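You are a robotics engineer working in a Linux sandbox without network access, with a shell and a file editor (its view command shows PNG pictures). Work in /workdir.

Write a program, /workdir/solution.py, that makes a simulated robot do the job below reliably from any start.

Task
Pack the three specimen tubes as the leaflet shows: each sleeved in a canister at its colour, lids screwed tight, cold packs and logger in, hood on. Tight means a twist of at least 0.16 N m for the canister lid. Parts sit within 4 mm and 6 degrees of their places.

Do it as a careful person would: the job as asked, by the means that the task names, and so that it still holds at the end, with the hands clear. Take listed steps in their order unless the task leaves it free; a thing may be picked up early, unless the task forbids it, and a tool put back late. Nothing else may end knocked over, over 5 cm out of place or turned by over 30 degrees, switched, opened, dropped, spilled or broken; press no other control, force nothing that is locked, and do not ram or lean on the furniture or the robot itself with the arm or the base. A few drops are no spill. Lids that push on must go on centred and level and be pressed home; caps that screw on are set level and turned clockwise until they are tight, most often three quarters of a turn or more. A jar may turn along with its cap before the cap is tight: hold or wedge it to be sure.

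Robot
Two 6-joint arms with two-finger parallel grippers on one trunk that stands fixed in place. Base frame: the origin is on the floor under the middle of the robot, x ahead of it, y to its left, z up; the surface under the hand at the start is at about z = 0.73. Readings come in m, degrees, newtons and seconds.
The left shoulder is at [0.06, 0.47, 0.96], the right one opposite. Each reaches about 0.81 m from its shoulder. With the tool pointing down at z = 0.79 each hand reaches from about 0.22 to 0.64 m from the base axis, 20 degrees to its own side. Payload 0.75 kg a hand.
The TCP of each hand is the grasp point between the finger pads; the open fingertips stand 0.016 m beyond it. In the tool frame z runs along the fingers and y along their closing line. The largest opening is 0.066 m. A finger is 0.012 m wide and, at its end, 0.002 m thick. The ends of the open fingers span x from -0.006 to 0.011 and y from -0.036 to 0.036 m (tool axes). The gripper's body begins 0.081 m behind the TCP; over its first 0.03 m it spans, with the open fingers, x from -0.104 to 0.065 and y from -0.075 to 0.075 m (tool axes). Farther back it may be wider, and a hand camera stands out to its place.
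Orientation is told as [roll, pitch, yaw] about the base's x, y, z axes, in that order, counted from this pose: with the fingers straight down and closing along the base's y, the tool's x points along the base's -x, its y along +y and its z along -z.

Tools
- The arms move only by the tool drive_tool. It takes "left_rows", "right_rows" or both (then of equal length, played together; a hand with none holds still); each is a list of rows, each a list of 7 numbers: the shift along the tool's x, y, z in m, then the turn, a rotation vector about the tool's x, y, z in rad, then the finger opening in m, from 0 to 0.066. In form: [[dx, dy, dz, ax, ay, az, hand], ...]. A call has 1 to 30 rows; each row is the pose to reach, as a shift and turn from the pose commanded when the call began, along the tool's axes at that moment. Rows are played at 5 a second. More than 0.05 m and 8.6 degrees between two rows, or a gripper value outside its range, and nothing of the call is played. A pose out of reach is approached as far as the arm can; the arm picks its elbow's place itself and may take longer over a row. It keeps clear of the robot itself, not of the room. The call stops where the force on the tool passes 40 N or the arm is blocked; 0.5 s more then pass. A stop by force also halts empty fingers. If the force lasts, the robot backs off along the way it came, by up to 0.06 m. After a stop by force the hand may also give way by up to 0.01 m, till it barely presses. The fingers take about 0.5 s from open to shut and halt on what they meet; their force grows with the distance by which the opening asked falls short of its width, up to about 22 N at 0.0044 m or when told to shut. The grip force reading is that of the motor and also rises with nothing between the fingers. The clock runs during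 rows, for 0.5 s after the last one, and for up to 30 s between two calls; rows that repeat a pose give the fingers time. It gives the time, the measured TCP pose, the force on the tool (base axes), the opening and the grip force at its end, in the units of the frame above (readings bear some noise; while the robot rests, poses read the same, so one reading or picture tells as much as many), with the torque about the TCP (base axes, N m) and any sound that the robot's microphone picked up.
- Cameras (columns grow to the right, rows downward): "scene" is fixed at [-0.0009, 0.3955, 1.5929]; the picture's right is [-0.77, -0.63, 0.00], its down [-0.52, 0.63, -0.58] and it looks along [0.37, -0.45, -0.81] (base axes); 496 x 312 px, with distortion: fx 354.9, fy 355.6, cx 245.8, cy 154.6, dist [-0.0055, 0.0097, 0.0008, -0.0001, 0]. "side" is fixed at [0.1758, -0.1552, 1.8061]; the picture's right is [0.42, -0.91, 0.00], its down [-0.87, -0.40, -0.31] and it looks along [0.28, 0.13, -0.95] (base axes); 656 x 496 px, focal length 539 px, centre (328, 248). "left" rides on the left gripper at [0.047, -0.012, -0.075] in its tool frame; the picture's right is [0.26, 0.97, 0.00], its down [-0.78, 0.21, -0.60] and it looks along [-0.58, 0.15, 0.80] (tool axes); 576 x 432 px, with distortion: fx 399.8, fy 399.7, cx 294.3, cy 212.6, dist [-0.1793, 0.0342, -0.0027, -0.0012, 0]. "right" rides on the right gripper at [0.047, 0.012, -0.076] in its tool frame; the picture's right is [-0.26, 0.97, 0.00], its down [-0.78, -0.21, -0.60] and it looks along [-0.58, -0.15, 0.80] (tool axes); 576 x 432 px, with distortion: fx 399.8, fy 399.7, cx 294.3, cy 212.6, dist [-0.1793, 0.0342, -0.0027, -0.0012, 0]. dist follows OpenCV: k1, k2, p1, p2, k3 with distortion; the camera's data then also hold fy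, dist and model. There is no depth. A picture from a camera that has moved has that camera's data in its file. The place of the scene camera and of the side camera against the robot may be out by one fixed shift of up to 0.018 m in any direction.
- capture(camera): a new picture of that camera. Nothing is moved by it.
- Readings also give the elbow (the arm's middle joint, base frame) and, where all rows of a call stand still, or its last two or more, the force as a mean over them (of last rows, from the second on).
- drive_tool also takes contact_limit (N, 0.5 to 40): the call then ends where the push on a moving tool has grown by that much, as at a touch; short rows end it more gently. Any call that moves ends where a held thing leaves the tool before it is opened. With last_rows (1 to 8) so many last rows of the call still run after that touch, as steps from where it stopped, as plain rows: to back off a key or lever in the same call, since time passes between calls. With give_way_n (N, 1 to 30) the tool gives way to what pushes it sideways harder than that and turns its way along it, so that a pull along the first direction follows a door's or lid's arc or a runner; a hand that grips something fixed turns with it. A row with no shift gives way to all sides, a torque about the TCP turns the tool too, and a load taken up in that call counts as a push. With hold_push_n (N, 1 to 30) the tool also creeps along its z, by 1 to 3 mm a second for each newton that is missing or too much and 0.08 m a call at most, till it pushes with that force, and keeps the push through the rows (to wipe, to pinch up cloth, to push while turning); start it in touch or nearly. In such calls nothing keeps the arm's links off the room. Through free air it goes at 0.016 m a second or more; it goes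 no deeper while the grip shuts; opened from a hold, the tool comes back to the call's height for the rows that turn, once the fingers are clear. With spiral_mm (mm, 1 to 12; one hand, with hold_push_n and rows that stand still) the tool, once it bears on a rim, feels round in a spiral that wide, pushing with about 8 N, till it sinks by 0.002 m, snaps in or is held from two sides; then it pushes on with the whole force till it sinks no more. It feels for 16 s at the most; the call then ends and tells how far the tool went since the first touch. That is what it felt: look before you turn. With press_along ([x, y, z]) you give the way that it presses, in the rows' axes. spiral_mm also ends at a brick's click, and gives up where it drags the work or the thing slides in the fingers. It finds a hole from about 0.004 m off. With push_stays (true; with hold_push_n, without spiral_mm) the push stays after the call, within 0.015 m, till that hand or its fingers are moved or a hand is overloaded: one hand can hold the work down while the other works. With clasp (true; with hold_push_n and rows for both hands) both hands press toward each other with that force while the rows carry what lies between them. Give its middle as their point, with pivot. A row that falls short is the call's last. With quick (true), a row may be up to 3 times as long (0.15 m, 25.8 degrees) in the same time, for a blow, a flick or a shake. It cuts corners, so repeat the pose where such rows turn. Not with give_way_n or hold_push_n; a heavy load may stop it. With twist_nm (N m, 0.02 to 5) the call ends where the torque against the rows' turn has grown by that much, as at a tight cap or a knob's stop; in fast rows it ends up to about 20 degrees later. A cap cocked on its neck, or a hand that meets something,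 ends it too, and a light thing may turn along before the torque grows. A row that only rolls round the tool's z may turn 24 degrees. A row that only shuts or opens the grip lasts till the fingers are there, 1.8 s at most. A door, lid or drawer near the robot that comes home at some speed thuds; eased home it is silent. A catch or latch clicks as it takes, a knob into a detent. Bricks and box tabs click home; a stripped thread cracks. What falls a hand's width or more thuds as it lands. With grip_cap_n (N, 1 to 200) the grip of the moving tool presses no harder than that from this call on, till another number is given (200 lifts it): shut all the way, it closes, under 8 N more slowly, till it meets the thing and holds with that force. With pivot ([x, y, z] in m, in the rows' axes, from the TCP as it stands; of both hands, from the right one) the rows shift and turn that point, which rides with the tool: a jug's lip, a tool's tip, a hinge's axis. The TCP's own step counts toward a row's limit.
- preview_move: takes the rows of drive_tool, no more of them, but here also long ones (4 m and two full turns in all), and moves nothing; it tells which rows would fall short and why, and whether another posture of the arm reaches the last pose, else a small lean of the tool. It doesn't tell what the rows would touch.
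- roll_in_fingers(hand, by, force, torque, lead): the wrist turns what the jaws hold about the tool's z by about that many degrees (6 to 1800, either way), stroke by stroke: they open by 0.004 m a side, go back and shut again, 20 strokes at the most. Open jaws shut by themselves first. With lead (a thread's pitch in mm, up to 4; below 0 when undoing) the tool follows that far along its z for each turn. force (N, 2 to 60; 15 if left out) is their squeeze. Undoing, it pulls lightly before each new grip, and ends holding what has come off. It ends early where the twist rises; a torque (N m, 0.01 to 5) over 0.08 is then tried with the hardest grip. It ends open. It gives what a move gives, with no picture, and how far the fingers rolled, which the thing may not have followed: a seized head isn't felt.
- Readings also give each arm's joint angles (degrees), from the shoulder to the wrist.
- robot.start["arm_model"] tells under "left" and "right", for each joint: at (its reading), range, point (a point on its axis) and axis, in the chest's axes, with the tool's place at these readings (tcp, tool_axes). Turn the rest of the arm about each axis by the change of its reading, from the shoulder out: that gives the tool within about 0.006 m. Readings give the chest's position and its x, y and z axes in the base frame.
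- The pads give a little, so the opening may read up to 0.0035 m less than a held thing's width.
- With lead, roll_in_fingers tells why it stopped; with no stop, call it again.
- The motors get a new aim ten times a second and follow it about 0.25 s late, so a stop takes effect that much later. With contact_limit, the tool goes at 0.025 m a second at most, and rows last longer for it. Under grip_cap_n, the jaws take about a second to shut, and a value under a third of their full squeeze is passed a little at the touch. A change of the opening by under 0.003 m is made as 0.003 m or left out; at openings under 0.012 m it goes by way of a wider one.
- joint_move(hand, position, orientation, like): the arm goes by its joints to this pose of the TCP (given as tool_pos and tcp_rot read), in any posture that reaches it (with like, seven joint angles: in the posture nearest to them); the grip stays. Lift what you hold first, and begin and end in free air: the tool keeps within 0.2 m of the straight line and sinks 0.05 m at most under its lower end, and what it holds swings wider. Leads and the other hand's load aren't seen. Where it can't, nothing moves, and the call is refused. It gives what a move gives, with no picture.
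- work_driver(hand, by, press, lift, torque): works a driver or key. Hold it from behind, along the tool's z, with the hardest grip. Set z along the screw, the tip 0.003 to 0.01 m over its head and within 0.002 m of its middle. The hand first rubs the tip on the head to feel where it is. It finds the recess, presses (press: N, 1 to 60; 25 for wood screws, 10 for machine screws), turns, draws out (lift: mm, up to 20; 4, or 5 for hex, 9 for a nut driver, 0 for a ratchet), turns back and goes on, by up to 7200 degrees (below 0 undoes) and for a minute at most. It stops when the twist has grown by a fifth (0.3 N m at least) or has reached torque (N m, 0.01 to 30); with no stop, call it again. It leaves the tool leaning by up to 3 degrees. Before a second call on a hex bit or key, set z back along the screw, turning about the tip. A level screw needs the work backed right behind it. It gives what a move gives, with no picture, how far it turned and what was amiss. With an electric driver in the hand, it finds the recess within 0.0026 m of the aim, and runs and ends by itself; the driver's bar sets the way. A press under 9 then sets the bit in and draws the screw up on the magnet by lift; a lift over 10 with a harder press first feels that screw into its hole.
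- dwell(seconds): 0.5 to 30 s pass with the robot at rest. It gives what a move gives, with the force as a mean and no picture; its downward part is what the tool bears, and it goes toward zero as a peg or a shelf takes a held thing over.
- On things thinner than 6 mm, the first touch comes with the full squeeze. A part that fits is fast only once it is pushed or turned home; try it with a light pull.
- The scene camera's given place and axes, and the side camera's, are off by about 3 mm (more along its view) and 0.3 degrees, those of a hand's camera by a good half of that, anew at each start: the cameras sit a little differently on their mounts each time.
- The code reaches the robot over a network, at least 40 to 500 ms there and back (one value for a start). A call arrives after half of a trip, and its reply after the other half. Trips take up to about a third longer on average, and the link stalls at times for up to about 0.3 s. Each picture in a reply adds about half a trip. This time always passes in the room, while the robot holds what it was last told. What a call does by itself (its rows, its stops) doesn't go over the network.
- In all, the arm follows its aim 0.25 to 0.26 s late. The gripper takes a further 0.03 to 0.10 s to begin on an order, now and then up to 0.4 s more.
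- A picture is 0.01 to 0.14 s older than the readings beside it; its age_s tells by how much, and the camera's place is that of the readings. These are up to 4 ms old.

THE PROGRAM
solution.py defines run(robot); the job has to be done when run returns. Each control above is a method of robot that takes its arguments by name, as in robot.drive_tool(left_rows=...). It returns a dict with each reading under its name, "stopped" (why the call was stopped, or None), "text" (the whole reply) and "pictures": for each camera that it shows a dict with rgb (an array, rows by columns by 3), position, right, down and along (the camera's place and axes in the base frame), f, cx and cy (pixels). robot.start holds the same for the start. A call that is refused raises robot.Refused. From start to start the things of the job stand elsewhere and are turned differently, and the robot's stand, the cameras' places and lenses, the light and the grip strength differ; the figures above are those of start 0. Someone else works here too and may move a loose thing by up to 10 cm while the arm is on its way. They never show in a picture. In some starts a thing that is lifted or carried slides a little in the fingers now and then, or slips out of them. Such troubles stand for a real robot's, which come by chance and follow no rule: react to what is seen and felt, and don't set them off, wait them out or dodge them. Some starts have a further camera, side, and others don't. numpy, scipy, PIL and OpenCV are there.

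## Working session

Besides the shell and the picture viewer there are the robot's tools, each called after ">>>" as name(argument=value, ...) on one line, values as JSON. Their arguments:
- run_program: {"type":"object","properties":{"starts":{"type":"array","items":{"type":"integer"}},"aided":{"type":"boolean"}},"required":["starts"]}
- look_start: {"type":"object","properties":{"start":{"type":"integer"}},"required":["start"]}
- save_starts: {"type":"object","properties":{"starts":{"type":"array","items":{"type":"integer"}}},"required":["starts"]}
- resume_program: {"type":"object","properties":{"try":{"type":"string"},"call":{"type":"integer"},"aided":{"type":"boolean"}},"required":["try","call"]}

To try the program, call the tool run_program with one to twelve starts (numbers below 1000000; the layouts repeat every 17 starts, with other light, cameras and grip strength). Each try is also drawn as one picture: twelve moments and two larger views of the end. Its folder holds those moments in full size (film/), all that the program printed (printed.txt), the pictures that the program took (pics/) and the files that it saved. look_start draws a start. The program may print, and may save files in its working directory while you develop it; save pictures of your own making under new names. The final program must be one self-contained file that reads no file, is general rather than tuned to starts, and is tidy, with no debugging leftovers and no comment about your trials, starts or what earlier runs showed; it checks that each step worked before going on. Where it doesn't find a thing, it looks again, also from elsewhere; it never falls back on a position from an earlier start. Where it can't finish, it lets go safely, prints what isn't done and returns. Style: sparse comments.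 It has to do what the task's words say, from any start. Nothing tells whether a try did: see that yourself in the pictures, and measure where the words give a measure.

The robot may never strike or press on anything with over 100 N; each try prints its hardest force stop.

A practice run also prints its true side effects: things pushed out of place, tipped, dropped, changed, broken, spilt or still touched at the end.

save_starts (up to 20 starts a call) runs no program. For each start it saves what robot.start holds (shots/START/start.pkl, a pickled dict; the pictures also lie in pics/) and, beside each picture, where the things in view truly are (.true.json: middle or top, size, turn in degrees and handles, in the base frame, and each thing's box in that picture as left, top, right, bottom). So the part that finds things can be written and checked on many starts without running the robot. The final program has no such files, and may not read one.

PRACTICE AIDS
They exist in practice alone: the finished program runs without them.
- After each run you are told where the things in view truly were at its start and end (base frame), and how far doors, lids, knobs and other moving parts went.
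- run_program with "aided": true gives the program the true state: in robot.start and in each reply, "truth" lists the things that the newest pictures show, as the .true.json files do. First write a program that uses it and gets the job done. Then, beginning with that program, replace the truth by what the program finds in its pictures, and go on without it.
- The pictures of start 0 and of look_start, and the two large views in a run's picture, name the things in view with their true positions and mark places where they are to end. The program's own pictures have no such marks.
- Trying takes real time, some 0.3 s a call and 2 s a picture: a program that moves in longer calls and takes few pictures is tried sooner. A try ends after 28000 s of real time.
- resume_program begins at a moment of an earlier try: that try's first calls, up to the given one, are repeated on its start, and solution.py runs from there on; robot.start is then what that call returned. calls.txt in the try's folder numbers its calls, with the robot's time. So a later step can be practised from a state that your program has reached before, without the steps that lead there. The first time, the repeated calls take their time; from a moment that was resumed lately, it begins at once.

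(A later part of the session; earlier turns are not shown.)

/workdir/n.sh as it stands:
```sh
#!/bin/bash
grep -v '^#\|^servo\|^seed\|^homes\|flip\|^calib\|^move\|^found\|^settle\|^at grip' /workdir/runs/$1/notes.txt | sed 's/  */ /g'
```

>>> run_program(starts=[0,3,7,10,13,16,4,6], aided=true)

```text
start 0: the program ran to its end; ended at 442 s after 175 calls; force stops 0; side effects: none; picture: runs/016_start0/film.png
truly, at the start (base frame, m): square canister middle [0.405, 0.3, 0.771], turned -90.0 degrees; absorbent sleeve middle [0.468, 0.313, 0.776], turned -30.0 degrees; red capped specimen tube middle [0.56, 0.22, 0.786], turned -90.0 degrees; square canister middle [0.405, 0.22, 0.771], turned -90.0 degrees; absorbent sleeve middle [0.506, 0.216, 0.776], turned 169.0 degrees; yellow capped specimen tube middle [0.56, 0.14, 0.786], turned -90.0 degrees; square canister middle [0.41, 0.106, 0.771], turned 117.0 degrees; absorbent sleeve middle [0.508, 0.145, 0.776], turned -124.0 degrees; green capped specimen tube middle [0.56, 0.3, 0.786], turned -90.0 degrees; slim cold pack middle [0.302, -0.413, 0.775], turned -90.0 degrees; slim cold pack middle [0.302, -0.297, 0.775], turned -90.0 degrees; slim cold pack middle [0.358, -0.413, 0.775], turned -90.0 degrees; slim cold pack middle [0.358, -0.297, 0.775], turned -90.0 degrees; temperature logger middle [0.3, -0.13, 0.776], turned -90.0 degrees; shipper hood middle [0.495, -0.365, 0.801], turned -90.0 degrees; canister lid middle [0.32, 0.3, 0.763], turned -90.0 degrees
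truly, at the end (base frame, m): square canister middle [0.405, 0.3, 0.771], turned -90.0 degrees; absorbent sleeve middle [0.468, 0.313, 0.776], turned -30.0 degrees; red capped specimen tube middle [0.56, 0.22, 0.786], turned -90.0 degrees; square canister middle [0.405, 0.22, 0.771], turned -90.0 degrees; absorbent sleeve middle [0.506, 0.216, 0.776], turned 169.0 degrees; yellow capped specimen tube middle [0.56, 0.14, 0.786], turned -90.0 degrees; square canister middle [0.41, 0.106, 0.771], turned 117.0 degrees; absorbent sleeve middle [0.508, 0.145, 0.776], turned -124.0 degrees; green capped specimen tube middle [0.56, 0.3, 0.786], turned -90.0 degrees; slim cold pack middle [0.302, -0.413, 0.775], turned -90.0 degrees; slim cold pack middle [0.317, -0.296, 0.772], turned -90.0 degrees; slim cold pack middle [0.511, -0.134, 0.787], turned -90.0 degrees; slim cold pack middle [0.398, -0.133, 0.787], turned -90.0 degrees; temperature logger middle [0.398, -0.071, 0.788], turned -90.0 degrees; shipper hood middle [0.495, -0.365, 0.801], turned -90.0 degrees; canister lid middle [0.32, 0.3, 0.763], turned -90.0 degrees
Packed: all steps are done.
cpu 37 setbacks 4

start 3: the program ran to its end; ended at 411 s after 169 calls; force stops 0; side effects: none; picture: runs/016_start3/film.png
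truly, at the start (base frame, m): square canister middle [0.461, 0.318, 0.769], turned 161.0 degrees; absorbent sleeve middle [0.562, 0.362, 0.747], turned 177.0 degrees; red capped specimen tube middle [0.61, 0.17, 0.786], turned -90.0 degrees; square canister middle [0.437, 0.205, 0.771], turned -72.0 degrees; absorbent sleeve middle [0.505, 0.216, 0.776], turned -25.0 degrees; yellow capped specimen tube middle [0.61, 0.09, 0.786], turned -90.0 degrees; square canister middle [0.457, 0.123, 0.771], turned 124.0 degrees; absorbent sleeve middle [0.535, 0.09, 0.776], turned -90.0 degrees; green capped specimen tube middle [0.61, 0.25, 0.786], turned -90.0 degrees; slim cold pack middle [0.409, -0.598, 0.739], turned -157.0 degrees; slim cold pack middle [0.352, -0.347, 0.775], turned -90.0 degrees; slim cold pack middle [0.408, -0.463, 0.775], turned -90.0 degrees; slim cold pack middle [0.408, -0.347, 0.775], turned -90.0 degrees; temperature logger middle [0.35, -0.18, 0.776], turned -90.0 degrees; shipper hood middle [0.545, -0.415, 0.801], turned -90.0 degrees; canister lid middle [0.329, 0.273, 0.763], turned 132.0 degrees
truly, at the end (base frame, m): square canister middle [0.461, 0.318, 0.769], turned 161.0 degrees; absorbent sleeve middle [0.562, 0.362, 0.747], turned 177.0 degrees; red capped specimen tube middle [0.61, 0.17, 0.786], turned -90.0 degrees; square canister middle [0.437, 0.205, 0.771], turned -72.0 degrees; absorbent sleeve middle [0.505, 0.216, 0.776], turned -25.0 degrees; yellow capped specimen tube middle [0.61, 0.09, 0.786], turned -90.0 degrees; square canister middle [0.457, 0.123, 0.771], turned 124.0 degrees; absorbent sleeve middle [0.535, 0.09, 0.776], turned -90.0 degrees; green capped specimen tube middle [0.61, 0.25, 0.786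], turned -90.0 degrees; slim cold pack middle [0.409, -0.598, 0.739], turned -157.0 degrees; slim cold pack middle [0.561, -0.183, 0.787], turned -90.0 degrees; slim cold pack middle [0.408, -0.463, 0.775], turned -90.0 degrees; slim cold pack middle [0.447, -0.183, 0.787], turned -90.0 degrees; temperature logger middle [0.446, -0.12, 0.788], turned -90.0 degrees; shipper hood middle [0.545, -0.415, 0.801], turned -90.0 degrees; canister lid middle [0.329, 0.273, 0.763], turned 132.0 degrees
Packed: all steps are done.
cpu 48 setbacks 4

start 7: the program ran to its end; ended at 566 s after 219 calls; force stops 0; side effects: none; picture: runs/016_start7/film.png
truly, at the start (base frame, m): square canister middle [0.467, 0.438, 0.771], turned 22.0 degrees; absorbent sleeve middle [0.547, 0.405, 0.776], turned -118.0 degrees; red capped specimen tube middle [0.61, 0.32, 0.786], turned -90.0 degrees; square canister middle [0.455, 0.32, 0.771], turned -90.0 degrees; absorbent sleeve middle [0.519, 0.314, 0.776], turned -83.0 degrees; yellow capped specimen tube middle [0.61, 0.24, 0.786], turned -90.0 degrees; square canister middle [0.474, 0.215, 0.771], turned -112.0 degrees; absorbent sleeve middle [0.562, 0.221, 0.776], turned 147.0 degrees; green capped specimen tube middle [0.61, 0.4, 0.786], turned -90.0 degrees; slim cold pack middle [0.379, -0.384, 0.771], turned 6.0 degrees; slim cold pack middle [0.312, -0.24, 0.771], turned -89.0 degrees; slim cold pack middle [0.408, -0.313, 0.775], turned -90.0 degrees; slim cold pack middle [0.408, -0.197, 0.775], turned -90.0 degrees; temperature logger middle [0.35, -0.03, 0.776], turned -90.0 degrees; shipper hood middle [0.545, -0.265, 0.801], turned -90.0 degrees; canister lid middle [0.323, 0.391,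 0.763], turned -161.0 degrees
truly, at the end (base frame, m): square canister middle [0.467, 0.438, 0.771], turned 22.0 degrees; absorbent sleeve middle [0.547, 0.405, 0.776], turned -118.0 degrees; red capped specimen tube middle [0.61, 0.32, 0.786], turned -90.0 degrees; square canister middle [0.455, 0.32, 0.771], turned -90.0 degrees; absorbent sleeve middle [0.519, 0.314, 0.776], turned -83.0 degrees; yellow capped specimen tube middle [0.61, 0.24, 0.786], turned -90.0 degrees; square canister middle [0.474, 0.215, 0.771], turned -112.0 degrees; absorbent sleeve middle [0.562, 0.221, 0.776], turned 148.0 degrees; green capped specimen tube middle [0.61, 0.4, 0.786], turned -90.0 degrees; slim cold pack middle [0.379, -0.384, 0.771], turned 6.0 degrees; slim cold pack middle [0.562, -0.034, 0.787], turned -89.0 degrees; slim cold pack middle [0.408, -0.313, 0.775], turned -90.0 degrees; slim cold pack middle [0.447, -0.034, 0.787], turned -90.0 degrees; temperature logger middle [0.448, 0.029, 0.788], turned -90.0 degrees; shipper hood middle [0.545, -0.265, 0.801], turned -90.0 degrees; canister lid middle [0.323, 0.391, 0.763], turned -161.0 degrees
Packed: all steps are done.
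cpu 74 setbacks 3

start 10: the program ran to its end; ended at 883 s after 290 calls; force stops 0; side effects: ship pack on the floor; picture: runs/016_start10/film.png
truly, at the start (base frame, m): square canister middle [0.461, 0.37, 0.771], turned 142.0 degrees; absorbent sleeve middle [0.535, 0.35, 0.776], turned -90.0 degrees; red capped specimen tube middle [0.61, 0.27, 0.786], turned -90.0 degrees; square canister middle [0.438, 0.287, 0.771], turned -112.0 degrees; absorbent sleeve middle [0.535, 0.27, 0.776], turned -90.0 degrees; yellow capped specimen tube middle [0.61, 0.19, 0.786], turned -90.0 degrees; square canister middle [0.455, 0.19, 0.771], turned -90.0 degrees; absorbent sleeve middle [0.552, 0.215, 0.776], turned -121.0 degrees; green capped specimen tube middle [0.61, 0.35, 0.786], turned -90.0 degrees; slim cold pack middle [0.321, -0.424, 0.771], turned 126.0 degrees; slim cold pack middle [0.316, -0.252, 0.771], turned -79.0 degrees; slim cold pack middle [0.408, -0.363, 0.775], turned -90.0 degrees; slim cold pack middle [0.408, -0.247, 0.775], turned -90.0 degrees; temperature logger middle [0.35, -0.08, 0.776], turned -90.0 degrees; shipper hood middle [0.545, -0.315, 0.801], turned -90.0 degrees; canister lid middle [0.348, 0.359, 0.763], turned 56.0 degrees
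truly, at the end (base frame, m): square canister middle [0.461, 0.37, 0.771], turned 142.0 degrees; absorbent sleeve middle [0.535, 0.35, 0.776], turned -90.0 degrees; red capped specimen tube middle [0.61, 0.27, 0.786], turned -90.0 degrees; square canister middle [0.438, 0.287, 0.771], turned -112.0 degrees; absorbent sleeve middle [0.535, 0.27, 0.776], turned -90.0 degrees; yellow capped specimen tube middle [0.61, 0.19, 0.786], turned -90.0 degrees; square canister middle [0.455, 0.19, 0.771], turned -90.0 degrees; absorbent sleeve middle [0.552, 0.215, 0.776], turned -121.0 degrees; green capped specimen tube middle [0.61, 0.35, 0.786], turned -90.0 degrees; slim cold pack middle [0.321, -0.424, 0.771], turned 126.0 degrees; slim cold pack middle [0.277, -0.181, 0.009], turned 84.0 degrees; slim cold pack middle [0.562, -0.083, 0.787], turned -90.0 degrees; slim cold pack middle [0.449, -0.084, 0.787], turned -90.0 degrees; temperature logger middle [0.447, -0.021, 0.788], turned -89.0 degrees; shipper hood middle [0.545, -0.315, 0.801], turned -90.0 degrees; canister lid middle [0.348, 0.359, 0.763], turned 56.0 degrees
Packed: all steps are done.
cpu 164 setbacks 3

start 13: the program ran to its end; ended at 464 s after 166 calls; force stops 0; side effects: none; picture: runs/016_start13/film.png
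truly, at the start (base frame, m): square canister middle [0.455, 0.3, 0.771], turned -90.0 degrees; absorbent sleeve middle [0.549, 0.284, 0.776], turned -170.0 degrees; red capped specimen tube middle [0.61, 0.22, 0.786], turned -90.0 degrees; square canister middle [0.462, 0.21, 0.771], turned -43.0 degrees; absorbent sleeve middle [0.535, 0.22, 0.776], turned -90.0 degrees; yellow capped specimen tube middle [0.61, 0.14, 0.786], turned -90.0 degrees; square canister middle [0.455, 0.14, 0.771], turned -90.0 degrees; absorbent sleeve middle [0.54, 0.115, 0.776], turned -160.0 degrees; green capped specimen tube middle [0.61, 0.3, 0.786], turned -90.0 degrees; slim cold pack middle [0.352, -0.413, 0.775], turned -90.0 degrees; slim cold pack middle [0.352, -0.297, 0.775], turned -90.0 degrees; slim cold pack middle [0.408, -0.413, 0.775], turned -90.0 degrees; slim cold pack middle [0.408, -0.297, 0.775], turned -90.0 degrees; temperature logger middle [0.35, -0.13, 0.776], turned -90.0 degrees; shipper hood middle [0.545, -0.365, 0.801], turned -90.0 degrees; canister lid middle [0.353, 0.3, 0.763], turned 159.0 degrees
truly, at the end (base frame, m): square canister middle [0.455, 0.3, 0.771], turned -90.0 degrees; absorbent sleeve middle [0.549, 0.284, 0.776], turned -169.0 degrees; red capped specimen tube middle [0.61, 0.22, 0.786], turned -90.0 degrees; square canister middle [0.462, 0.21, 0.771], turned -43.0 degrees; absorbent sleeve middle [0.535, 0.22, 0.776], turned -90.0 degrees; yellow capped specimen tube middle [0.61, 0.14, 0.786], turned -90.0 degrees; square canister middle [0.455, 0.14, 0.771], turned -90.0 degrees; absorbent sleeve middle [0.54, 0.115, 0.776], turned -160.0 degrees; green capped specimen tube middle [0.61, 0.3, 0.786], turned -90.0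 degrees; slim cold pack middle [0.366, -0.412, 0.773], turned -90.0 degrees; slim cold pack middle [0.446, -0.134, 0.787], turned -90.0 degrees; slim cold pack middle [0.561, -0.132, 0.787], turned -90.0 degrees; slim cold pack middle [0.425, -0.296, 0.772], turned -90.0 degrees; temperature logger middle [0.35, -0.163, 0.764], turned 90.0 degrees; shipper hood middle [0.545, -0.365, 0.801], turned -90.0 degrees; canister lid middle [0.353, 0.3, 0.763], turned 159.0 degrees
FAILED logger no logger can be brought
Packed: all steps are done.
cpu 65 setbacks 7

start 16: the program ran to its end; ended at 434 s after 168 calls; force stops 0; side effects: none; picture: runs/016_start16/film.png
truly, at the start (base frame, m): square canister middle [0.505, 0.35, 0.771], turned -90.0 degrees; absorbent sleeve middle [0.57, 0.366, 0.776], turned -106.0 degrees; red capped specimen tube middle [0.66, 0.27, 0.786], turned -90.0 degrees; square canister middle [0.505, 0.27, 0.771], turned -90.0 degrees; absorbent sleeve middle [0.599, 0.26, 0.776], turned -59.0 degrees; yellow capped specimen tube middle [0.66, 0.19, 0.786], turned -90.0 degrees; square canister middle [0.505, 0.19, 0.771], turned -90.0 degrees; absorbent sleeve middle [0.566, 0.148, 0.776], turned 96.0 degrees; green capped specimen tube middle [0.66, 0.35, 0.786], turned -90.0 degrees; slim cold pack middle [0.402, -0.363, 0.775], turned -90.0 degrees; slim cold pack middle [0.402, -0.247, 0.775], turned -90.0 degrees; slim cold pack middle [0.458, -0.363, 0.775], turned -90.0 degrees; slim cold pack middle [0.458, -0.247, 0.775], turned -90.0 degrees; temperature logger middle [0.4, -0.08, 0.776], turned -90.0 degrees; shipper hood middle [0.595, -0.315, 0.801], turned -90.0 degrees; canister lid middle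 [0.42, 0.35, 0.763], turned -90.0 degrees
truly, at the end (base frame, m): square canister middle [0.505, 0.35, 0.771], turned -90.0 degrees; absorbent sleeve middle [0.57, 0.366, 0.776], turned -106.0 degrees; red capped specimen tube middle [0.66, 0.27, 0.786], turned -90.0 degrees; square canister middle [0.505, 0.27, 0.771], turned -90.0 degrees; absorbent sleeve middle [0.599, 0.26, 0.776], turned -59.0 degrees; yellow capped specimen tube middle [0.66, 0.19, 0.786], turned -90.0 degrees; square canister middle [0.505, 0.19, 0.771], turned -90.0 degrees; absorbent sleeve middle [0.566, 0.148, 0.776], turned 96.0 degrees; green capped specimen tube middle [0.66, 0.35, 0.786], turned -90.0 degrees; slim cold pack middle [0.612, -0.083, 0.787], turned -90.0 degrees; slim cold pack middle [0.418, -0.248, 0.772], turned -90.0 degrees; slim cold pack middle [0.497, -0.083, 0.787], turned -90.0 degrees; slim cold pack middle [0.458, -0.247, 0.775], turned -90.0 degrees; temperature logger middle [0.498, -0.021, 0.788], turned -90.0 degrees; shipper hood middle [0.595, -0.315, 0.801], turned -90.0 degrees; canister lid middle [0.42, 0.35, 0.763], turned -90.0 degrees
Packed: all steps are done.
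cpu 52 setbacks 3

start 4: the program ran to its end; ended at 519 s after 207 calls; force stops 0; side effects: none; picture: runs/016_start4/film.png
truly, at the start (base frame, m): square canister middle [0.455, 0.3, 0.771], turned -90.0 degrees; absorbent sleeve middle [0.497, 0.405, 0.747], turned -1.0 degrees; red capped specimen tube middle [0.61, 0.22, 0.786], turned -90.0 degrees; square canister middle [0.48, 0.238, 0.771], turned -95.0 degrees; absorbent sleeve middle [0.549, 0.218, 0.776], turned -36.0 degrees; yellow capped specimen tube middle [0.61, 0.14, 0.786], turned -90.0 degrees; square canister middle [0.47, 0.108, 0.771], turned -111.0 degrees; absorbent sleeve middle [0.545, 0.137, 0.776], turned -74.0 degrees; green capped specimen tube middle [0.61, 0.3, 0.786], turned -90.0 degrees; slim cold pack middle [0.352, -0.413, 0.775], turned -90.0 degrees; slim cold pack middle [0.352, -0.297, 0.775], turned -90.0 degrees; slim cold pack middle [0.408, -0.413, 0.775], turned -90.0 degrees; slim cold pack middle [0.408, -0.297, 0.775], turned -90.0 degrees; temperature logger middle [0.35, -0.13, 0.776], turned -90.0 degrees; shipper hood middle [0.545, -0.365, 0.801], turned -90.0 degrees; canister lid middle [0.314, 0.308, 0.763], turned -45.0 degrees
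truly, at the end (base frame, m): square canister middle [0.455, 0.3, 0.771], turned -90.0 degrees; absorbent sleeve middle [0.497, 0.405, 0.747], turned -1.0 degrees; red capped specimen tube middle [0.61, 0.22, 0.786], turned -90.0 degrees; square canister middle [0.48, 0.238, 0.771], turned -95.0 degrees; absorbent sleeve middle [0.549, 0.218, 0.776], turned -36.0 degrees; yellow capped specimen tube middle [0.61, 0.14, 0.786], turned -90.0 degrees; square canister middle [0.47, 0.108, 0.771], turned -111.0 degrees; absorbent sleeve middle [0.545, 0.137, 0.776], turned -74.0 degrees; green capped specimen tube middle [0.61, 0.3, 0.786], turned -90.0 degrees; slim cold pack middle [0.352, -0.413, 0.775], turned -90.0 degrees; slim cold pack middle [0.564, -0.133, 0.787], turned -90.0 degrees; slim cold pack middle [0.408, -0.413, 0.775], turned -90.0 degrees; slim cold pack middle [0.45, -0.134, 0.787], turned -90.0 degrees; temperature logger middle [0.449, -0.07, 0.788], turned -91.0 degrees; shipper hood middle [0.545, -0.365, 0.801], turned -90.0 degrees; canister lid middle [0.314, 0.308, 0.763], turned -45.0 degrees
Packed: all steps are done.
cpu 56 setbacks 3

start 6: the program ran to its end; ended at 410 s after 168 calls; force stops 0; side effects: none; picture: runs/016_start6/film.png
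truly, at the start (base frame, m): square canister middle [0.455, 0.25, 0.771], turned -90.0 degrees; absorbent sleeve middle [0.529, 0.299, 0.776], turned 65.0 degrees; red capped specimen tube middle [0.61, 0.17, 0.786], turned -90.0 degrees; square canister middle [0.455, 0.17, 0.771], turned -90.0 degrees; absorbent sleeve middle [0.56, 0.21, 0.776], turned 146.0 degrees; yellow capped specimen tube middle [0.61, 0.09, 0.786], turned -90.0 degrees; square canister middle [0.455, 0.09, 0.771], turned -90.0 degrees; absorbent sleeve middle [0.516, 0.071, 0.776], turned -134.0 degrees; green capped specimen tube middle [0.61, 0.25, 0.786], turned -90.0 degrees; slim cold pack middle [0.343, -0.588, 0.739], turned 177.0 degrees; slim cold pack middle [0.352, -0.347, 0.775], turned -90.0 degrees; slim cold pack middle [0.408, -0.463, 0.775], turned -90.0 degrees; slim cold pack middle [0.408, -0.347, 0.775], turned -90.0 degrees; temperature logger middle [0.35, -0.18, 0.776], turned -90.0 degrees; shipper hood middle [0.545, -0.415, 0.801], turned -90.0 degrees; canister lid middle [0.317, 0.325, 0.759], turned -129.0 degrees
truly, at the end (base frame, m): square canister middle [0.455, 0.25, 0.771], turned -90.0 degrees; absorbent sleeve middle [0.529, 0.299, 0.776], turned 65.0 degrees; red capped specimen tube middle [0.61, 0.17, 0.786], turned -90.0 degrees; square canister middle [0.455, 0.17, 0.771], turned -90.0 degrees; absorbent sleeve middle [0.56, 0.21, 0.776], turned 146.0 degrees; yellow capped specimen tube middle [0.61, 0.09, 0.786], turned -90.0 degrees; square canister middle [0.455, 0.09, 0.771], turned -90.0 degrees; absorbent sleeve middle [0.516, 0.071, 0.776], turned -134.0 degrees; green capped specimen tube middle [0.61, 0.25, 0.786], turned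 -90.0 degrees; slim cold pack middle [0.343, -0.588, 0.739], turned 177.0 degrees; slim cold pack middle [0.563, -0.182, 0.787], turned -90.0 degrees; slim cold pack middle [0.408, -0.463, 0.775], turned -90.0 degrees; slim cold pack middle [0.448, -0.182, 0.787], turned -90.0 degrees; temperature logger middle [0.449, -0.119, 0.788], turned -89.0 degrees; shipper hood middle [0.545, -0.415, 0.801], turned -90.0 degrees; canister lid middle [0.317, 0.325, 0.759], turned -129.0 degrees
Packed: all steps are done.
cpu 40 setbacks 4
```

```bash
cd /workdir && ./n.sh 016_start13 | grep -v '^ tumbled\|^rummage\|^ down' | cut -c1-220
```

```text
bench (496.0 -76.0 730.0 | yaw 1.0 tilt 0.0) 0.74
STEP finding the parts
orient logger (-155.1 -59.8 46.0 | yaw -90.8 tilt 0.0) [0. 0. 0. 0.] [0. 0. 0. 0.]
orient lid (-135.3 290.0 33.0 | yaw -0.1 tilt 0.1) [0. 0.] [ 0. -1.8]
orient lid (-146.1 101.1 33.1 | yaw -0.3 tilt 0.1) [0. 0.] [ 0. -1.07]
orient lid (-152.2 369.8 33.0 | yaw -0.4 tilt 0.1) [0. 0.] [ 0. -1.28]
orient sleeve (29.9 290.5 45.9 | yaw 0.2 tilt 0.1) [0. 0.] [3. 0.]
orient sleeve (35.0 185.2 45.8 | yaw -0.9 tilt 0.0) [0. 0.] [4.5 0. ]
orient sleeve (43.7 354.5 45.9 | yaw -0.4 tilt 0.1) [0. 0.] [4.5 0. ]
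STEP canisters in the pockets
plan cold pack 0.5 goal
pick cold pack right 0.63 77 [ 0.6 -0.5 0.2 0. 0. 0.4] (-96.8 -227.5 45.2 | yaw -89.5 tilt 0.0) tilt 0
grasp cold pack 17.3
measure cold pack 1 0.64 61 [-1.2 -1.6 1.3 -1.8 -0.1 -0.6] (-99.0 -228.2 74.4 | yaw -90.0 tilt 1.5)
INJECT cold pack (-99.3 -228.2 128.0 | yaw -90.1 tilt 1.4)
SETBACK injected: the held thing left the tool
lose cold pack (-99.1 -227.9 159.6 | yaw -90.3 tilt 1.3)
below cold pack [np.float64(0.23), np.float64(0.27), np.float64(0.26)]
search ['cold pack'] [-0.22 -0.35 0.02 -0.11]
 reconsider [('(-80.7 -225.7 42.1 | yaw -90.2 tilt 43.1)', np.float64(0.57))]
inspect cold pack ('(-80.7 -225.7 42.1 | yaw -90.2 tilt 43.1)', np.float64(0.57))
plan cold pack 0.4 goal
pick cold pack right 0.78 66 [ 0.2 -0.3 -0.1 -0. 0. 0.2] (-152.5 -227.4 45.0 | yaw -89.6 tilt 0.1) tilt 0
grasp cold pack 17.3
measure cold pack 1 0.68 87 [-1. -2.1 2.7 -3. -0.3 -1.1] (-154.3 -228.6 74.7 | yaw -90.7 tilt 2.8)
plan cold pack 0.7 held goal
put cold pack right 2 (-57.0 -63.0 65.0 | yaw -90.0 tilt 0.0) rise 8 tilt 3
measure cold pack 2 0.62 211 [ 1.4 1.3 -2.1 2.6 -1.4 1. ] (-56.2 -60.9 105.4 | yaw -89.3 tilt 3.2)
measure cold pack 2 0.56 192 [ 0.3 -0. 0.1 -0.4 -0.9 -0.2] (-56.8 -62.6 106.4 | yaw -90.2 tilt 0.9)
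left cold pack 0.71 189 [-0.4 -0.8 0.2 0.3 -0.3 0.2]
plan cold pack 0.9 goal
pick cold pack right 0.75 59 [-0.2 0.8 0.1 -0. -0. 0.3] (-152.5 -342.4 45.1 | yaw -89.6 tilt 0.0) tilt 14
grasp cold pack 17.3
measure cold pack 1 0.39 72 [-0.7 -2.5 1.8 -1. -0.1 -0.7] (-156.4 -344.9 74.5 | yaw -90.4 tilt 0.9)
INJECT cold pack (-156.2 -342.0 132.7 | yaw -89.6 tilt 0.2)
SETBACK injected: the held thing left the tool
lose cold pack (-156.0 -342.4 162.1 | yaw -89.7 tilt 0.2)
below cold pack [np.float64(0.16), np.float64(0.21), np.float64(0.23), np.float64(0.21)]
search ['cold pack'] [-0.28 -0.46 -0.04 -0.22]
 reconsider [('(-139.5 -342.3 43.7 | yaw -90.2 tilt 34.7)', np.float64(0.55)), ('(-139.3 -342.5 43.3 | yaw 89.8 tilt 34.5)', np.float64(0.43))]
inspect cold pack ('(-139.5 -342.3 43.7 | yaw -90.2 tilt 34.7)', np.float64(0.55))
plan cold pack 6.0 goal
pick cold pack right 0.5 81 [ 0.4 3.8 0.2 -1. -0.3 -0.2] (-96.1 -339.6 45.3 | yaw -90.1 tilt 1.1) tilt 7
grasp cold pack 17.3
measure cold pack 1 0.62 74 [ 0.6 -2.7 -1.6 -4.1 0. -0.7] (-96.4 -341.7 72.7 | yaw -90.8 tilt 5.0)
plan cold pack 0.1 held goal
put cold pack right 2 (57.0 -63.0 57.0 | yaw -90.0 tilt 0.0) rise 0 tilt 11
measure cold pack 2 0.66 207 [ 0.1 -2.5 1.7 4.7 -0.6 0.5] (56.1 -64.5 106.8 | yaw -89.8 tilt 5.0)
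left cold pack 0.69 158 [-0. 0.7 -0.4 -0.2 0.5 0.1]
plan logger 0.1 goal
pick logger right 0.43 37 [ 1. -0.4 -0.1 -0. 0.2 1.4] (-154.1 -60.2 45.9 | yaw -89.4 tilt 0.1) tilt 0
grasp logger 15.0
measure logger 1 0.39 47 [-0. -0.3 0.7 0.3 0.2 0. ] (-155.4 -58.3 75.5 | yaw -89.6 tilt 0.9)
orient logger (-155.4 -58.0 74.8 | yaw -89.6 tilt 0.5) [0. 0. 0. 0.] [0. 0. 0. 0.]
INJECT logger (-154.6 -57.3 97.7 | yaw -89.6 tilt 0.5)
SETBACK injected: the held thing left the tool
lose logger (-155.0 -56.5 128.4 | yaw -89.8 tilt 0.7)
below logger [np.float64(0.25), np.float64(0.22), np.float64(0.29)]
search ['logger'] [-0.27 -0.02 -0.03 0.06]
orient logger (-87.2 47.8 23.0 | yaw -15.2 tilt 92.3) [0. 0. 0. 0.] [0. 0. 0. 0.]
 reconsider [('(-89.0 48.2 21.3 | yaw -6.5 tilt 92.8)', np.float64(0.38)), ('(-81.7 31.4 17.9 | yaw 179.6 tilt 90.7)', np.float64(0.51))]
inspect logger ('(-81.7 31.4 17.9 | yaw 179.6 tilt 90.7)', np.float64(0.51))
orient logger (-81.7 31.4 17.9 | yaw 179.6 tilt 90.7) [0. 0. 0. 0.] [0. 0. 0. 0.]
 reconsider [('(-81.4 32.3 17.9 | yaw 179.3 tilt 91.0)', np.float64(0.54)), ('(-81.0 30.5 18.4 | yaw -0.5 tilt 89.7)', np.float64(0.4))]
inspect logger ('(-81.4 32.3 17.9 | yaw 179.3 tilt 91.0)', np.float64(0.54))
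orient logger (-81.4 32.3 17.9 | yaw 179.3 tilt 91.0) [0. 0. 0. 0.] [0. 0. 0. 0.]
SETBACK no logger can be brought
SETBACK no logger can be brought
SETBACK no logger can be brought
SETBACK no logger can be brought
FAILED logger no logger can be brought
```

```bash
cd /workdir && cat src/d_arm.py
```

```text
# ---------------------------------------------------------------- one arm: its calibration and its motion

FULL_OPEN = 0.066
SAG_PER_NM = vec(0, 0.155, 0.157, 0.55, 0.3, 0.3) * DEG
FRICTION = vec(0.15, 0.2, 0.4, 0.16, 0.17, 0.18) * DEG
FRICTION_PER_NM = vec(0, 0.08, 0, 0, 0, 0) * DEG
MODEL_DOUBT = np.r_[[0.015] * 3, vec(0.5, 0.5, 1.5, 1, 0.7, 0.7, 3, 2.5, 2.5) * DEG, [0.002] * 3, [0.2 * DEG] * 3]
LINK_RADII = np.r_[[0.05] * 4, [0.045] * 7, 0.04, 0.04]


def covariance(shift, turn):
    """From spreads in mm and degrees, each one number or three."""
    return np.diag(np.r_[np.ones(3) * shift * MM, np.ones(3) * turn * DEG] ** 2)


VIEW_NOISE = covariance(0.35, 0.08)


def eased(n):
    t = np.arange(1, n + 1) / n
    return t * t * (3 - 2 * t)


class Arm:
    """Joint angles q are as read; the true tool pose is base * fk(q + bias), learnt from the hand camera."""

    def __init__(self, robot, name, world):
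        self.robot, self.name = robot, name
        self.side = 1 if name == 'left' else -1
        self.shoulder = pose((0.06, 0.47 * self.side, 0.96))
        self.opening, self.part, self.hold, self.first_hold = FULL_OPEN, None, None, None
        self.read(robot.start)
        self.command, self.adrift = self.reading, True
        self.sag, self.friction = np.zeros(6), FRICTION
        self.read_mount = inv(self.reading) @ Picture(robot.start['pictures'][name]).read
        self.given_base = inv(world) @ self.shoulder
        self.base, self.bias, self.mount = self.given_base, np.zeros(6), self.read_mount
        self.doubt, self.views = np.diag(MODEL_DOUBT ** 2), []
        self.home = ik(pose((0.2, -0.04 * self.side, 0.12), leaning(0, 0)))
        self.other = None

    def read(self, reply):
        a, flip = np.asarray(reply[self.name + '_joint angles']), -self.side
        self.q = vec(flip * a[0], a[1], a[3] - 90, flip * a[4], a[5], flip * a[6]) * DEG
        self.width = reply[self.name + '_width']
        self.force = np.asarray(reply[self.name + '_wrist_force'])
        self.moment = np.asarray(reply[self.name + '_moment'])
        self.reading = pose(reply[self.name + '_tool_pos'], from_rpy(reply[self.name + '_tcp_rot']))
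        self.sharpen(self.reading, 0.04)

    def sharpen(self, reading, turn):
        """Takes the rounding out of the joint angles with the help of a tool pose."""
        T, points, axes = chain(self.q)
        J, W = twists(axes, points, T[:3, 3]), np.linalg.inv(covariance(0.05, turn))
        miss = gap(inv(self.shoulder) @ reading, T)
        self.q = self.q + np.linalg.solve(J.T @ W @ J + np.eye(6) / (0.04 * DEG) ** 2, J.T @ W @ miss)
        if self.part and self.part.holder is self:
            self.part.T = self.tool() @ self.hold

    def tool(self, q=None):
        return self.base @ fk((self.q if q is None else q) + self.bias)

    def solve(self, T):
        """Joint angles for tool poses; nan where there are none."""
        q = ik(inv(self.base) @ T) - self.bias
        return np.where(((q > Q_LOW) & (q < Q_HIGH)).all(-1, keepdims=True), q, np.nan)

    def camera(self, q):
        """The camera's pose and how it changes with the calibration."""
        T, points, axes = chain(q + self.bias)
        T = self.base @ T @ self.mount
        at, R = T[:3, 3], T[:3, :3]
        return T, np.hstack([np.eye(6)[:, :3], twists(EYE, self.base[:3, 3], at),
                             twists(axes @ self.base[:3, :3].T, apply(self.base, points), at), np.kron(np.eye(2), R)])

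    def learn(self, q, T, information, slope):
        """Adds a view whose edges put the camera near T, and fits the calibration to all views."""
        damp = np.linalg.inv(np.eye(6) + information @ VIEW_NOISE)
        A, b = damp @ information, damp @ slope
        self.views.append((q, T, A, b, np.linalg.pinv(A + 1e-3 * np.eye(6))))
        for rounds in range(4 if len(self.views) < 10 else 1):
            hessian = np.diag(MODEL_DOUBT ** -2)
            gradient = -hessian @ np.r_[gap(self.base, self.given_base), self.bias,
                                        gap(inv(self.read_mount) @ self.mount, pose())]
            for k, (q, T, A, b, spread) in enumerate(self.views):
                expected, H = self.camera(q)
                pull = b - A @ gap(expected, T)
                fresh = rounds == 0 and k == len(self.views) - 1
                weight = 1 if fresh else 1 / (1 + pull @ spread @ pull / 40)
                hessian, gradient = hessian + weight * H.T @ A @ H, gradient + weight * H.T @ pull
            self.doubt = np.linalg.inv(hessian)
            step = self.doubt @ gradient
            self.base, self.bias = nudged(self.base, step[:6]), self.bias + step[6:12]
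            self.mount = self.mount @ pose(step[12:15], rot(step[15:]))

    def links(self, q):
        """Centres of spheres of LINK_RADII along the arm."""
        T, points, _ = chain(q + self.bias)
        elbow, wrist = points[..., 2:3, :], points[..., 3:4, :]
        t = np.linspace(0, 1, 7)[:, None]
        return apply(self.base, np.concatenate([elbow * vec(0.3, 0.5, 0.7, 0.85)[:, None], elbow + t * (wrist - elbow),
                                                wrist + vec(0.035, 0.07)[:, None] * T[..., None, :3, 2]], -2))

    def spheres(self, q, opening, hold=None, kind=None):
        """Points and radii that stand for the arm, its gripper and what it holds."""
        pts = [finger_points(opening), PALM] + ([apply(hold, kind.skin)] if kind else [])
        radii = np.concatenate([np.full(len(p), r) for p, r in zip(pts, (0, 5 * MM, 0))] + [LINK_RADII])
        return np.concatenate([apply(self.tool(q), np.vstack(pts)), self.links(q)], -2), radii

    def bodies(self, q=None, opening=None, grow=0.0):
        """The gripper and the links as bodies."""
        q = self.q if q is None else q
        links = self.links(q)
        found = [Body(gripper_shape(round(self.width if opening is None else opening, 3), grow), self.tool(q))]
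        for a, b in ((self.base[:3, 3], links[4]), (links[4], links[10])):
            link = Shape([Solid(rect(90, 90), -45, norm(b - a) / MM + 45, SLATE)])
            found.append(Body(link, pose(a, levelled(pose(), unit(b - a))[:3, :3].T)))
        return found

    def aims(self, q, ways):
        """The joint commands that bring soft, sticking joints to q, as they move the given ways."""
        torques = weight_torques(q, self.part.kind.mass if self.part else 0.0)
        return q - SAG_PER_NM * torques - self.sag + ways * (self.friction + FRICTION_PER_NM * np.abs(torques))

    def call(self, control, **options):
        try:
            reply = getattr(self.robot, control)(**options)
        except self.robot.Refused as refusal:
            raise Setback(f'{control} was refused: {refusal}') from refusal
        self.read(reply)
        self.other.read(reply)
        return reply

    def lose_track(self):
        self.command, self.adrift = self.shoulder @ fk(self.aims(self.q, 0)), True

    def regain_track(self):
        """In free air, makes the commanded pose known again; rows are counted from it."""
        if self.adrift:
            q = np.clip(self.q, Q_LOW, Q_HIGH - vec(0, 1, 0, 0, 0, 0) * DEG)
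            command = self.shoulder @ fk(self.aims(q, 0))
            like = np.insert(q / DEG * vec(-self.side, 1, 1, -self.side, 1, -self.side) + (0, 0, 90, 0, 0, 0), 2, 0)
            self.call('joint_move', hand=self.name, position=command[:3, 3].tolist(),
                      orientation=to_rpy(command[:3, :3]).tolist(), like=like.tolist())
            self.command, self.adrift = command, False

    def rows(self, commands):
        local = inv(self.command) @ commands
        return np.c_[local[:, :3, 3], rotvec(local[:, :3, :3]), np.full(len(local), self.opening)]

    def reaches(self, poses):
        """Whether the robot would let the tool go through these poses."""
        q = self.solve(np.array(poses))
        if np.isnan(q).any():
            return False
        rows = self.rows(self.shoulder @ fk(self.aims(q, 0)))
        return 'short by' not in self.robot.preview_move(**{self.name + '_rows': rows.tolist()})['text']

    def send(self, commands, **options):
        """Plays commanded poses (base frame); returns why they were cut short, or None."""
        while len(commands):
            rows = self.rows(commands[:30])
            rows = rows[:1 + np.argmax(np.r_[norm(rows[1:, 3:6]) > 2.8, True])]
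            reply = self.call('drive_tool', **{self.name + '_rows': rows.tolist()}, **options)
            stopped = reply['stopped'] or next((line for line in reply['text'].split('\n') if 'short by' in line), None)
            if stopped:
                self.lose_track()
                return stopped
            self.command, commands = commands[len(rows) - 1], commands[len(rows):]
        return None

    def play(self, path, free=False, slight=0.015 * DEG, **options):
        """Follows joint angles, one set to a row; in free air it learns how the joints fall short.

        A joint's friction is made up for where it moves by more than slight in a row.
        """
        full = np.vstack([self.q, path])
        ways = np.tanh(np.diff(full, axis=0) / slight)
        ways[-1] = np.tanh((path[-1] - full[max(len(path) - 3, 0)]) / (2 * slight))
        aims = self.aims(path, ways)
        filled = [self.command]
        for command in self.shoulder @ fk(np.vstack([aims, aims[-1], self.aims(path[-1], 0)])):
            d = gap(command, filled[-1])
            n = int(max(norm(d[:3]) / 0.049, norm(d[3:]) / (8.4 * DEG))) + 1
            filled += [nudged(filled[-1], d * k / n) for k in range(1, n)] + [command]
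        stopped = self.send(np.array(filled[1:]), **options)
        if free and not stopped and norm(gap(self.tool(), self.tool(path[-1])) * (1, 1, 1, 0.2, 0.2, 0.2)) > 0.02:
            self.lose_track()
            return f'the {self.name} hand is off its course'
        if free and not stopped and not self.adrift:
            error = np.clip(self.q - path[-1], -0.4 * DEG, 0.4 * DEG) * (np.abs(path[-1] - full[0]) > 0.5 * DEG)
            note('servo', self.name, (self.q - path[-1]) / DEG, ways[-1].round(), mmdeg(gap(self.tool(), self.tool(path[-1]))))  #dev
            self.sag, self.friction = self.sag + 0.1 * error, self.friction - 0.08 * error * ways[-1]
        return stopped

    def set_fingers(self, opening, squeeze=200):
        self.opening = float(np.clip(opening, 0, FULL_OPEN))
        return self.send(np.array([self.command] * (2 if opening else 5)), grip_cap_n=squeeze)

    def swing(self, a, b, step=0.036):
        """Rows along a straight line in joint space."""
        T = fk(a + np.linspace(0, 1, 7)[:, None] * (b - a))
        length = max(norm(np.diff(T[:, :3, 3], axis=0)).max() * 6, 0.25 * np.abs(b - a).max(),
                     0.32 * 6 * norm(rotvec(T[1:, :3, :3] @ T[:-1, :3, :3].swapaxes(1, 2))).max())
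        return a + eased(int(1.4 * length / step) + 2)[:, None] * (b - a)

    def line(self, A, B, step=0.012):
        """Rows along a straight line of the tool; they hold nan where it is out of reach."""
        d = gap(B, A)
        n = int(1.4 * max(norm(d[:3]), 0.32 * norm(d[3:])) / step) + 2
        return self.solve(np.array([nudged(A, d * t) for t in eased(n)]))

    def glide(self, T, step=0.012, **options):
        path = self.line(self.tool(), T, step)
        if np.isnan(path[-1]).any():
            raise Setback(f'out of the {self.name} arm\'s reach')
        return self.play(path[~np.isnan(path).any(1)], **options)

    def trail(self, poses, step):
        """Goes through tool poses in straight lines, in one call."""
        path = np.vstack([self.line(A, B, step) for A, B in zip([self.tool()] + poses, poses)])
        if np.isnan(path).any():
            raise Setback(f'out of the {self.name} arm\'s reach')
        return self.play(path)

    def take(self, part):
        """Notes that the fingers hold a part as it now stands."""
        self.hold = inv(self.tool()) @ part.T
        self.first_hold = self.first_hold if self.part is part else self.hold
        self.part, part.holder = part, self

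    def give_up(self):
        if self.part.holder is self:
            self.part.holder = None
        self.part = self.hold = None

    def miss(self, T, point):
        """How far a point that rides with the tool is from where the tool pose T would have it."""
        return apply(T, point) - apply(self.tool(), point)

    def settle(self, T, point=vec(0, 0, 0), tolerance=1.0 * MM):
        """Goes to T in free air, and again while a point that rides with the tool is not where T has it."""
        for _ in range(3):
            stopped = self.glide(T, 0.008, free=True)
            note('settle', self.name, (self.miss(T, point) / MM).round(1))  #dev
            if stopped or norm(self.miss(T, point) * (1, 1, 0.4)) < tolerance:
                break
        return stopped
```

```bash
cd /workdir && for s in 0 16 10; do ./n.sh 016_start$s | grep -v '^ tumbled\|^rummage\|^ down\|orient [ls][il]\|^measure\|^grasp' | cut -c1-200 | sed -n 3,200p | awk '/INJECT/{c=9} c-->0'; echo; done
```

```text
INJECT cold pack (-153.7 -227.4 82.2 | yaw -89.7 tilt 0.4)
SETBACK injected: the held thing left the tool
lose cold pack (-153.4 -227.0 112.3 | yaw -89.6 tilt 0.2)
below cold pack [np.float64(0.63), np.float64(0.63), np.float64(0.63)]
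plan cold pack 0.7 goal
pick cold pack right 0.66 56 [0.3 0.7 0.1 0. 0. 0.2] (-96.7 -226.9 45.1 | yaw -89.7 tilt 0.0) tilt 0
plan cold pack 0.0 held goal
put cold pack right 2 (-57.0 -63.0 57.0 | yaw -90.0 tilt 0.0) rise 0 tilt 0
left cold pack 0.71 160 [-0. 0. 0.2 -0. -0.1 -0.6]
INJECT cold pack (-155.1 -228.5 122.7 | yaw -89.7 tilt 0.9)
SETBACK injected: the held thing left the tool
lose cold pack (-154.9 -228.6 152.2 | yaw -89.8 tilt 0.9)
below cold pack [np.float64(0.14), np.float64(0.2), np.float64(0.18)]
search ['cold pack'] [-0.27 -0.35 -0.03 -0.11]
plan cold pack 0.9 goal
pick cold pack right 0.39 86 [0. 0.2 0.5 0.2 0. 0.3] (-96.5 -343.4 45.5 | yaw -90.1 tilt 0.2) tilt 0
plan cold pack 0.0 held goal
put cold pack right 2 (57.0 -63.0 57.0 | yaw -90.0 tilt 0.0) rise 0 tilt 0
INJECT logger (-155.1 -60.8 83.4 | yaw -93.2 tilt 0.3)
SETBACK injected: the held thing left the tool
lose logger (-154.9 -60.6 114.1 | yaw -93.3 tilt 0.5)
below logger [np.float64(0.57), np.float64(0.59), np.float64(0.59), np.float64(0.43)]
plan logger 0.2 goal
pick logger right 0.0 0 [0. 0. 0. 0. 0. 0.] (-154.3 -60.4 46.7 | yaw -91.5 tilt 0.5) tilt 14
lose logger (-154.3 -60.4 46.7 | yaw -91.5 tilt 0.5)
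SETBACK the logger is no longer where it was
below logger [np.float64(0.58), np.float64(0.58)]

INJECT cold pack (-156.6 -228.8 98.4 | yaw -90.3 tilt 0.6)
SETBACK injected: the held thing left the tool
lose cold pack (-156.8 -228.8 128.3 | yaw -90.3 tilt 0.4)
below cold pack [np.float64(0.22), np.float64(0.19), np.float64(0.19)]
search ['cold pack'] [-0.28 -0.35 -0.04 -0.11]
 reconsider [('(-137.2 -228.0 42.8 | yaw 89.7 tilt 41.4)', np.float64(0.57))]
inspect cold pack ('(-137.2 -228.0 42.8 | yaw 89.7 tilt 41.4)', np.float64(0.57))
plan cold pack 0.9 goal
pick cold pack right 0.44 122 [-0.9 0.9 0.3 0.8 -0.1 -1.4] (-97.9 -342.4 45.2 | yaw -91.5 tilt 0.8) tilt 0
INJECT cold pack (-153.9 -342.8 134.2 | yaw -90.5 tilt 1.5)
SETBACK injected: the held thing left the tool
lose cold pack (-154.8 -343.3 165.0 | yaw -90.7 tilt 1.6)
below cold pack [np.float64(0.7), np.float64(0.62), np.float64(0.56), np.float64(0.42)]
plan cold pack 7.9 goal
pick cold pack right 0.77 60 [-0.3 -0.1 -0.2 -0.4 0.3 -0.6] (-153.5 -343.2 45.4 | yaw -90.9 tilt 0.6) tilt 36
plan cold pack 5.1 held goal
put cold pack right 2 (55.9 -63.0 72.0 | yaw -90.0 tilt 3.0) rise 15 tilt 38
left cold pack 0.65 157 [ 0.3 -0.1 -0.1 0.1 0.4 -0.1]
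INJECT logger (-153.1 -60.6 108.8 | yaw -91.7 tilt 0.3)
SETBACK injected: the held thing left the tool
lose logger (-153.8 -61.7 138.9 | yaw -91.9 tilt 0.6)
below logger [np.float64(0.58), np.float64(0.57), np.float64(0.57), np.float64(0.36)]
plan logger 1.0 goal
pick logger left 0.74 44 [ 0.6 -0.5 0.1 0.1 -0.4 0.2] (-154.8 -60.3 45.4 | yaw -86.2 tilt 1.6) tilt 34
orient logger (-152.8 -60.7 79.1 | yaw -86.2 tilt 1.3) [0. 0. 0. 0.] [0. 0. 0. 0.]
plan logger 0.5 held goal
put logger left 2 (-57.0 0.0 58.0 | yaw -90.0 tilt 0.0) rise 0 tilt 35

INJECT cold pack (-99.6 -231.1 84.2 | yaw -88.8 tilt 5.3)
SETBACK injected: the held thing left the tool
lose cold pack (-99.5 -230.6 114.0 | yaw -88.8 tilt 5.3)
below cold pack [np.float64(0.56), np.float64(0.54)]
plan cold pack 0.8 goal
pick cold pack right 0.62 84 [0.2 0.1 0.4 0.3 0.1 0.3] (-97.2 -228.3 45.0 | yaw -90.2 tilt 1.5) tilt 2
plan cold pack 0.0 held goal
put cold pack right 2 (-57.0 -63.0 57.0 | yaw -90.0 tilt 0.0) rise 0 tilt 1
left cold pack 0.55 173 [ 0.8 0.6 0.1 0. 0.4 -0.1]
INJECT cold pack (-191.4 -232.4 109.2 | yaw 100.9 tilt 0.9)
SETBACK injected: the held thing left the tool
lose cold pack (-191.2 -233.2 139.1 | yaw 100.8 tilt 0.9)
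below cold pack [np.float64(0.09)]
search ['cold pack'] [-0.28 -0.35 -0.07 -0.11]
search ['cold pack'] [-0.28 -0.02 0.15 0.52]
search ['cold pack'] [-0.28 -0.56 0.15 0.02]
search ['cold pack'] [-0.28 -0.02 0.15 0.52]
search ['cold pack'] [-0.28 -0.56 0.15 0.02]
INJECT logger (-156.6 -60.5 121.0 | yaw -90.5 tilt 0.4)
SETBACK injected: the held thing left the tool
lose logger (-156.0 -60.2 150.5 | yaw -90.4 tilt 0.4)
below logger [np.float64(0.15), np.float64(0.18), np.float64(0.22)]
search ['cold pack', 'logger'] [-0.28 -0.02 -0.04 0.06]
orient logger (-148.3 -58.8 42.8 | yaw -86.3 tilt 25.4) [0. 0. 0. 0.] [ 1.5 0. -1.46 0. ]
search ['cold pack'] [-0.28 -0.18 -0.04 0.02]
search ['cold pack'] [-0.28 -0.02 0.15 0.52]
search ['cold pack'] [-0.28 -0.56 0.15 0.02]
```

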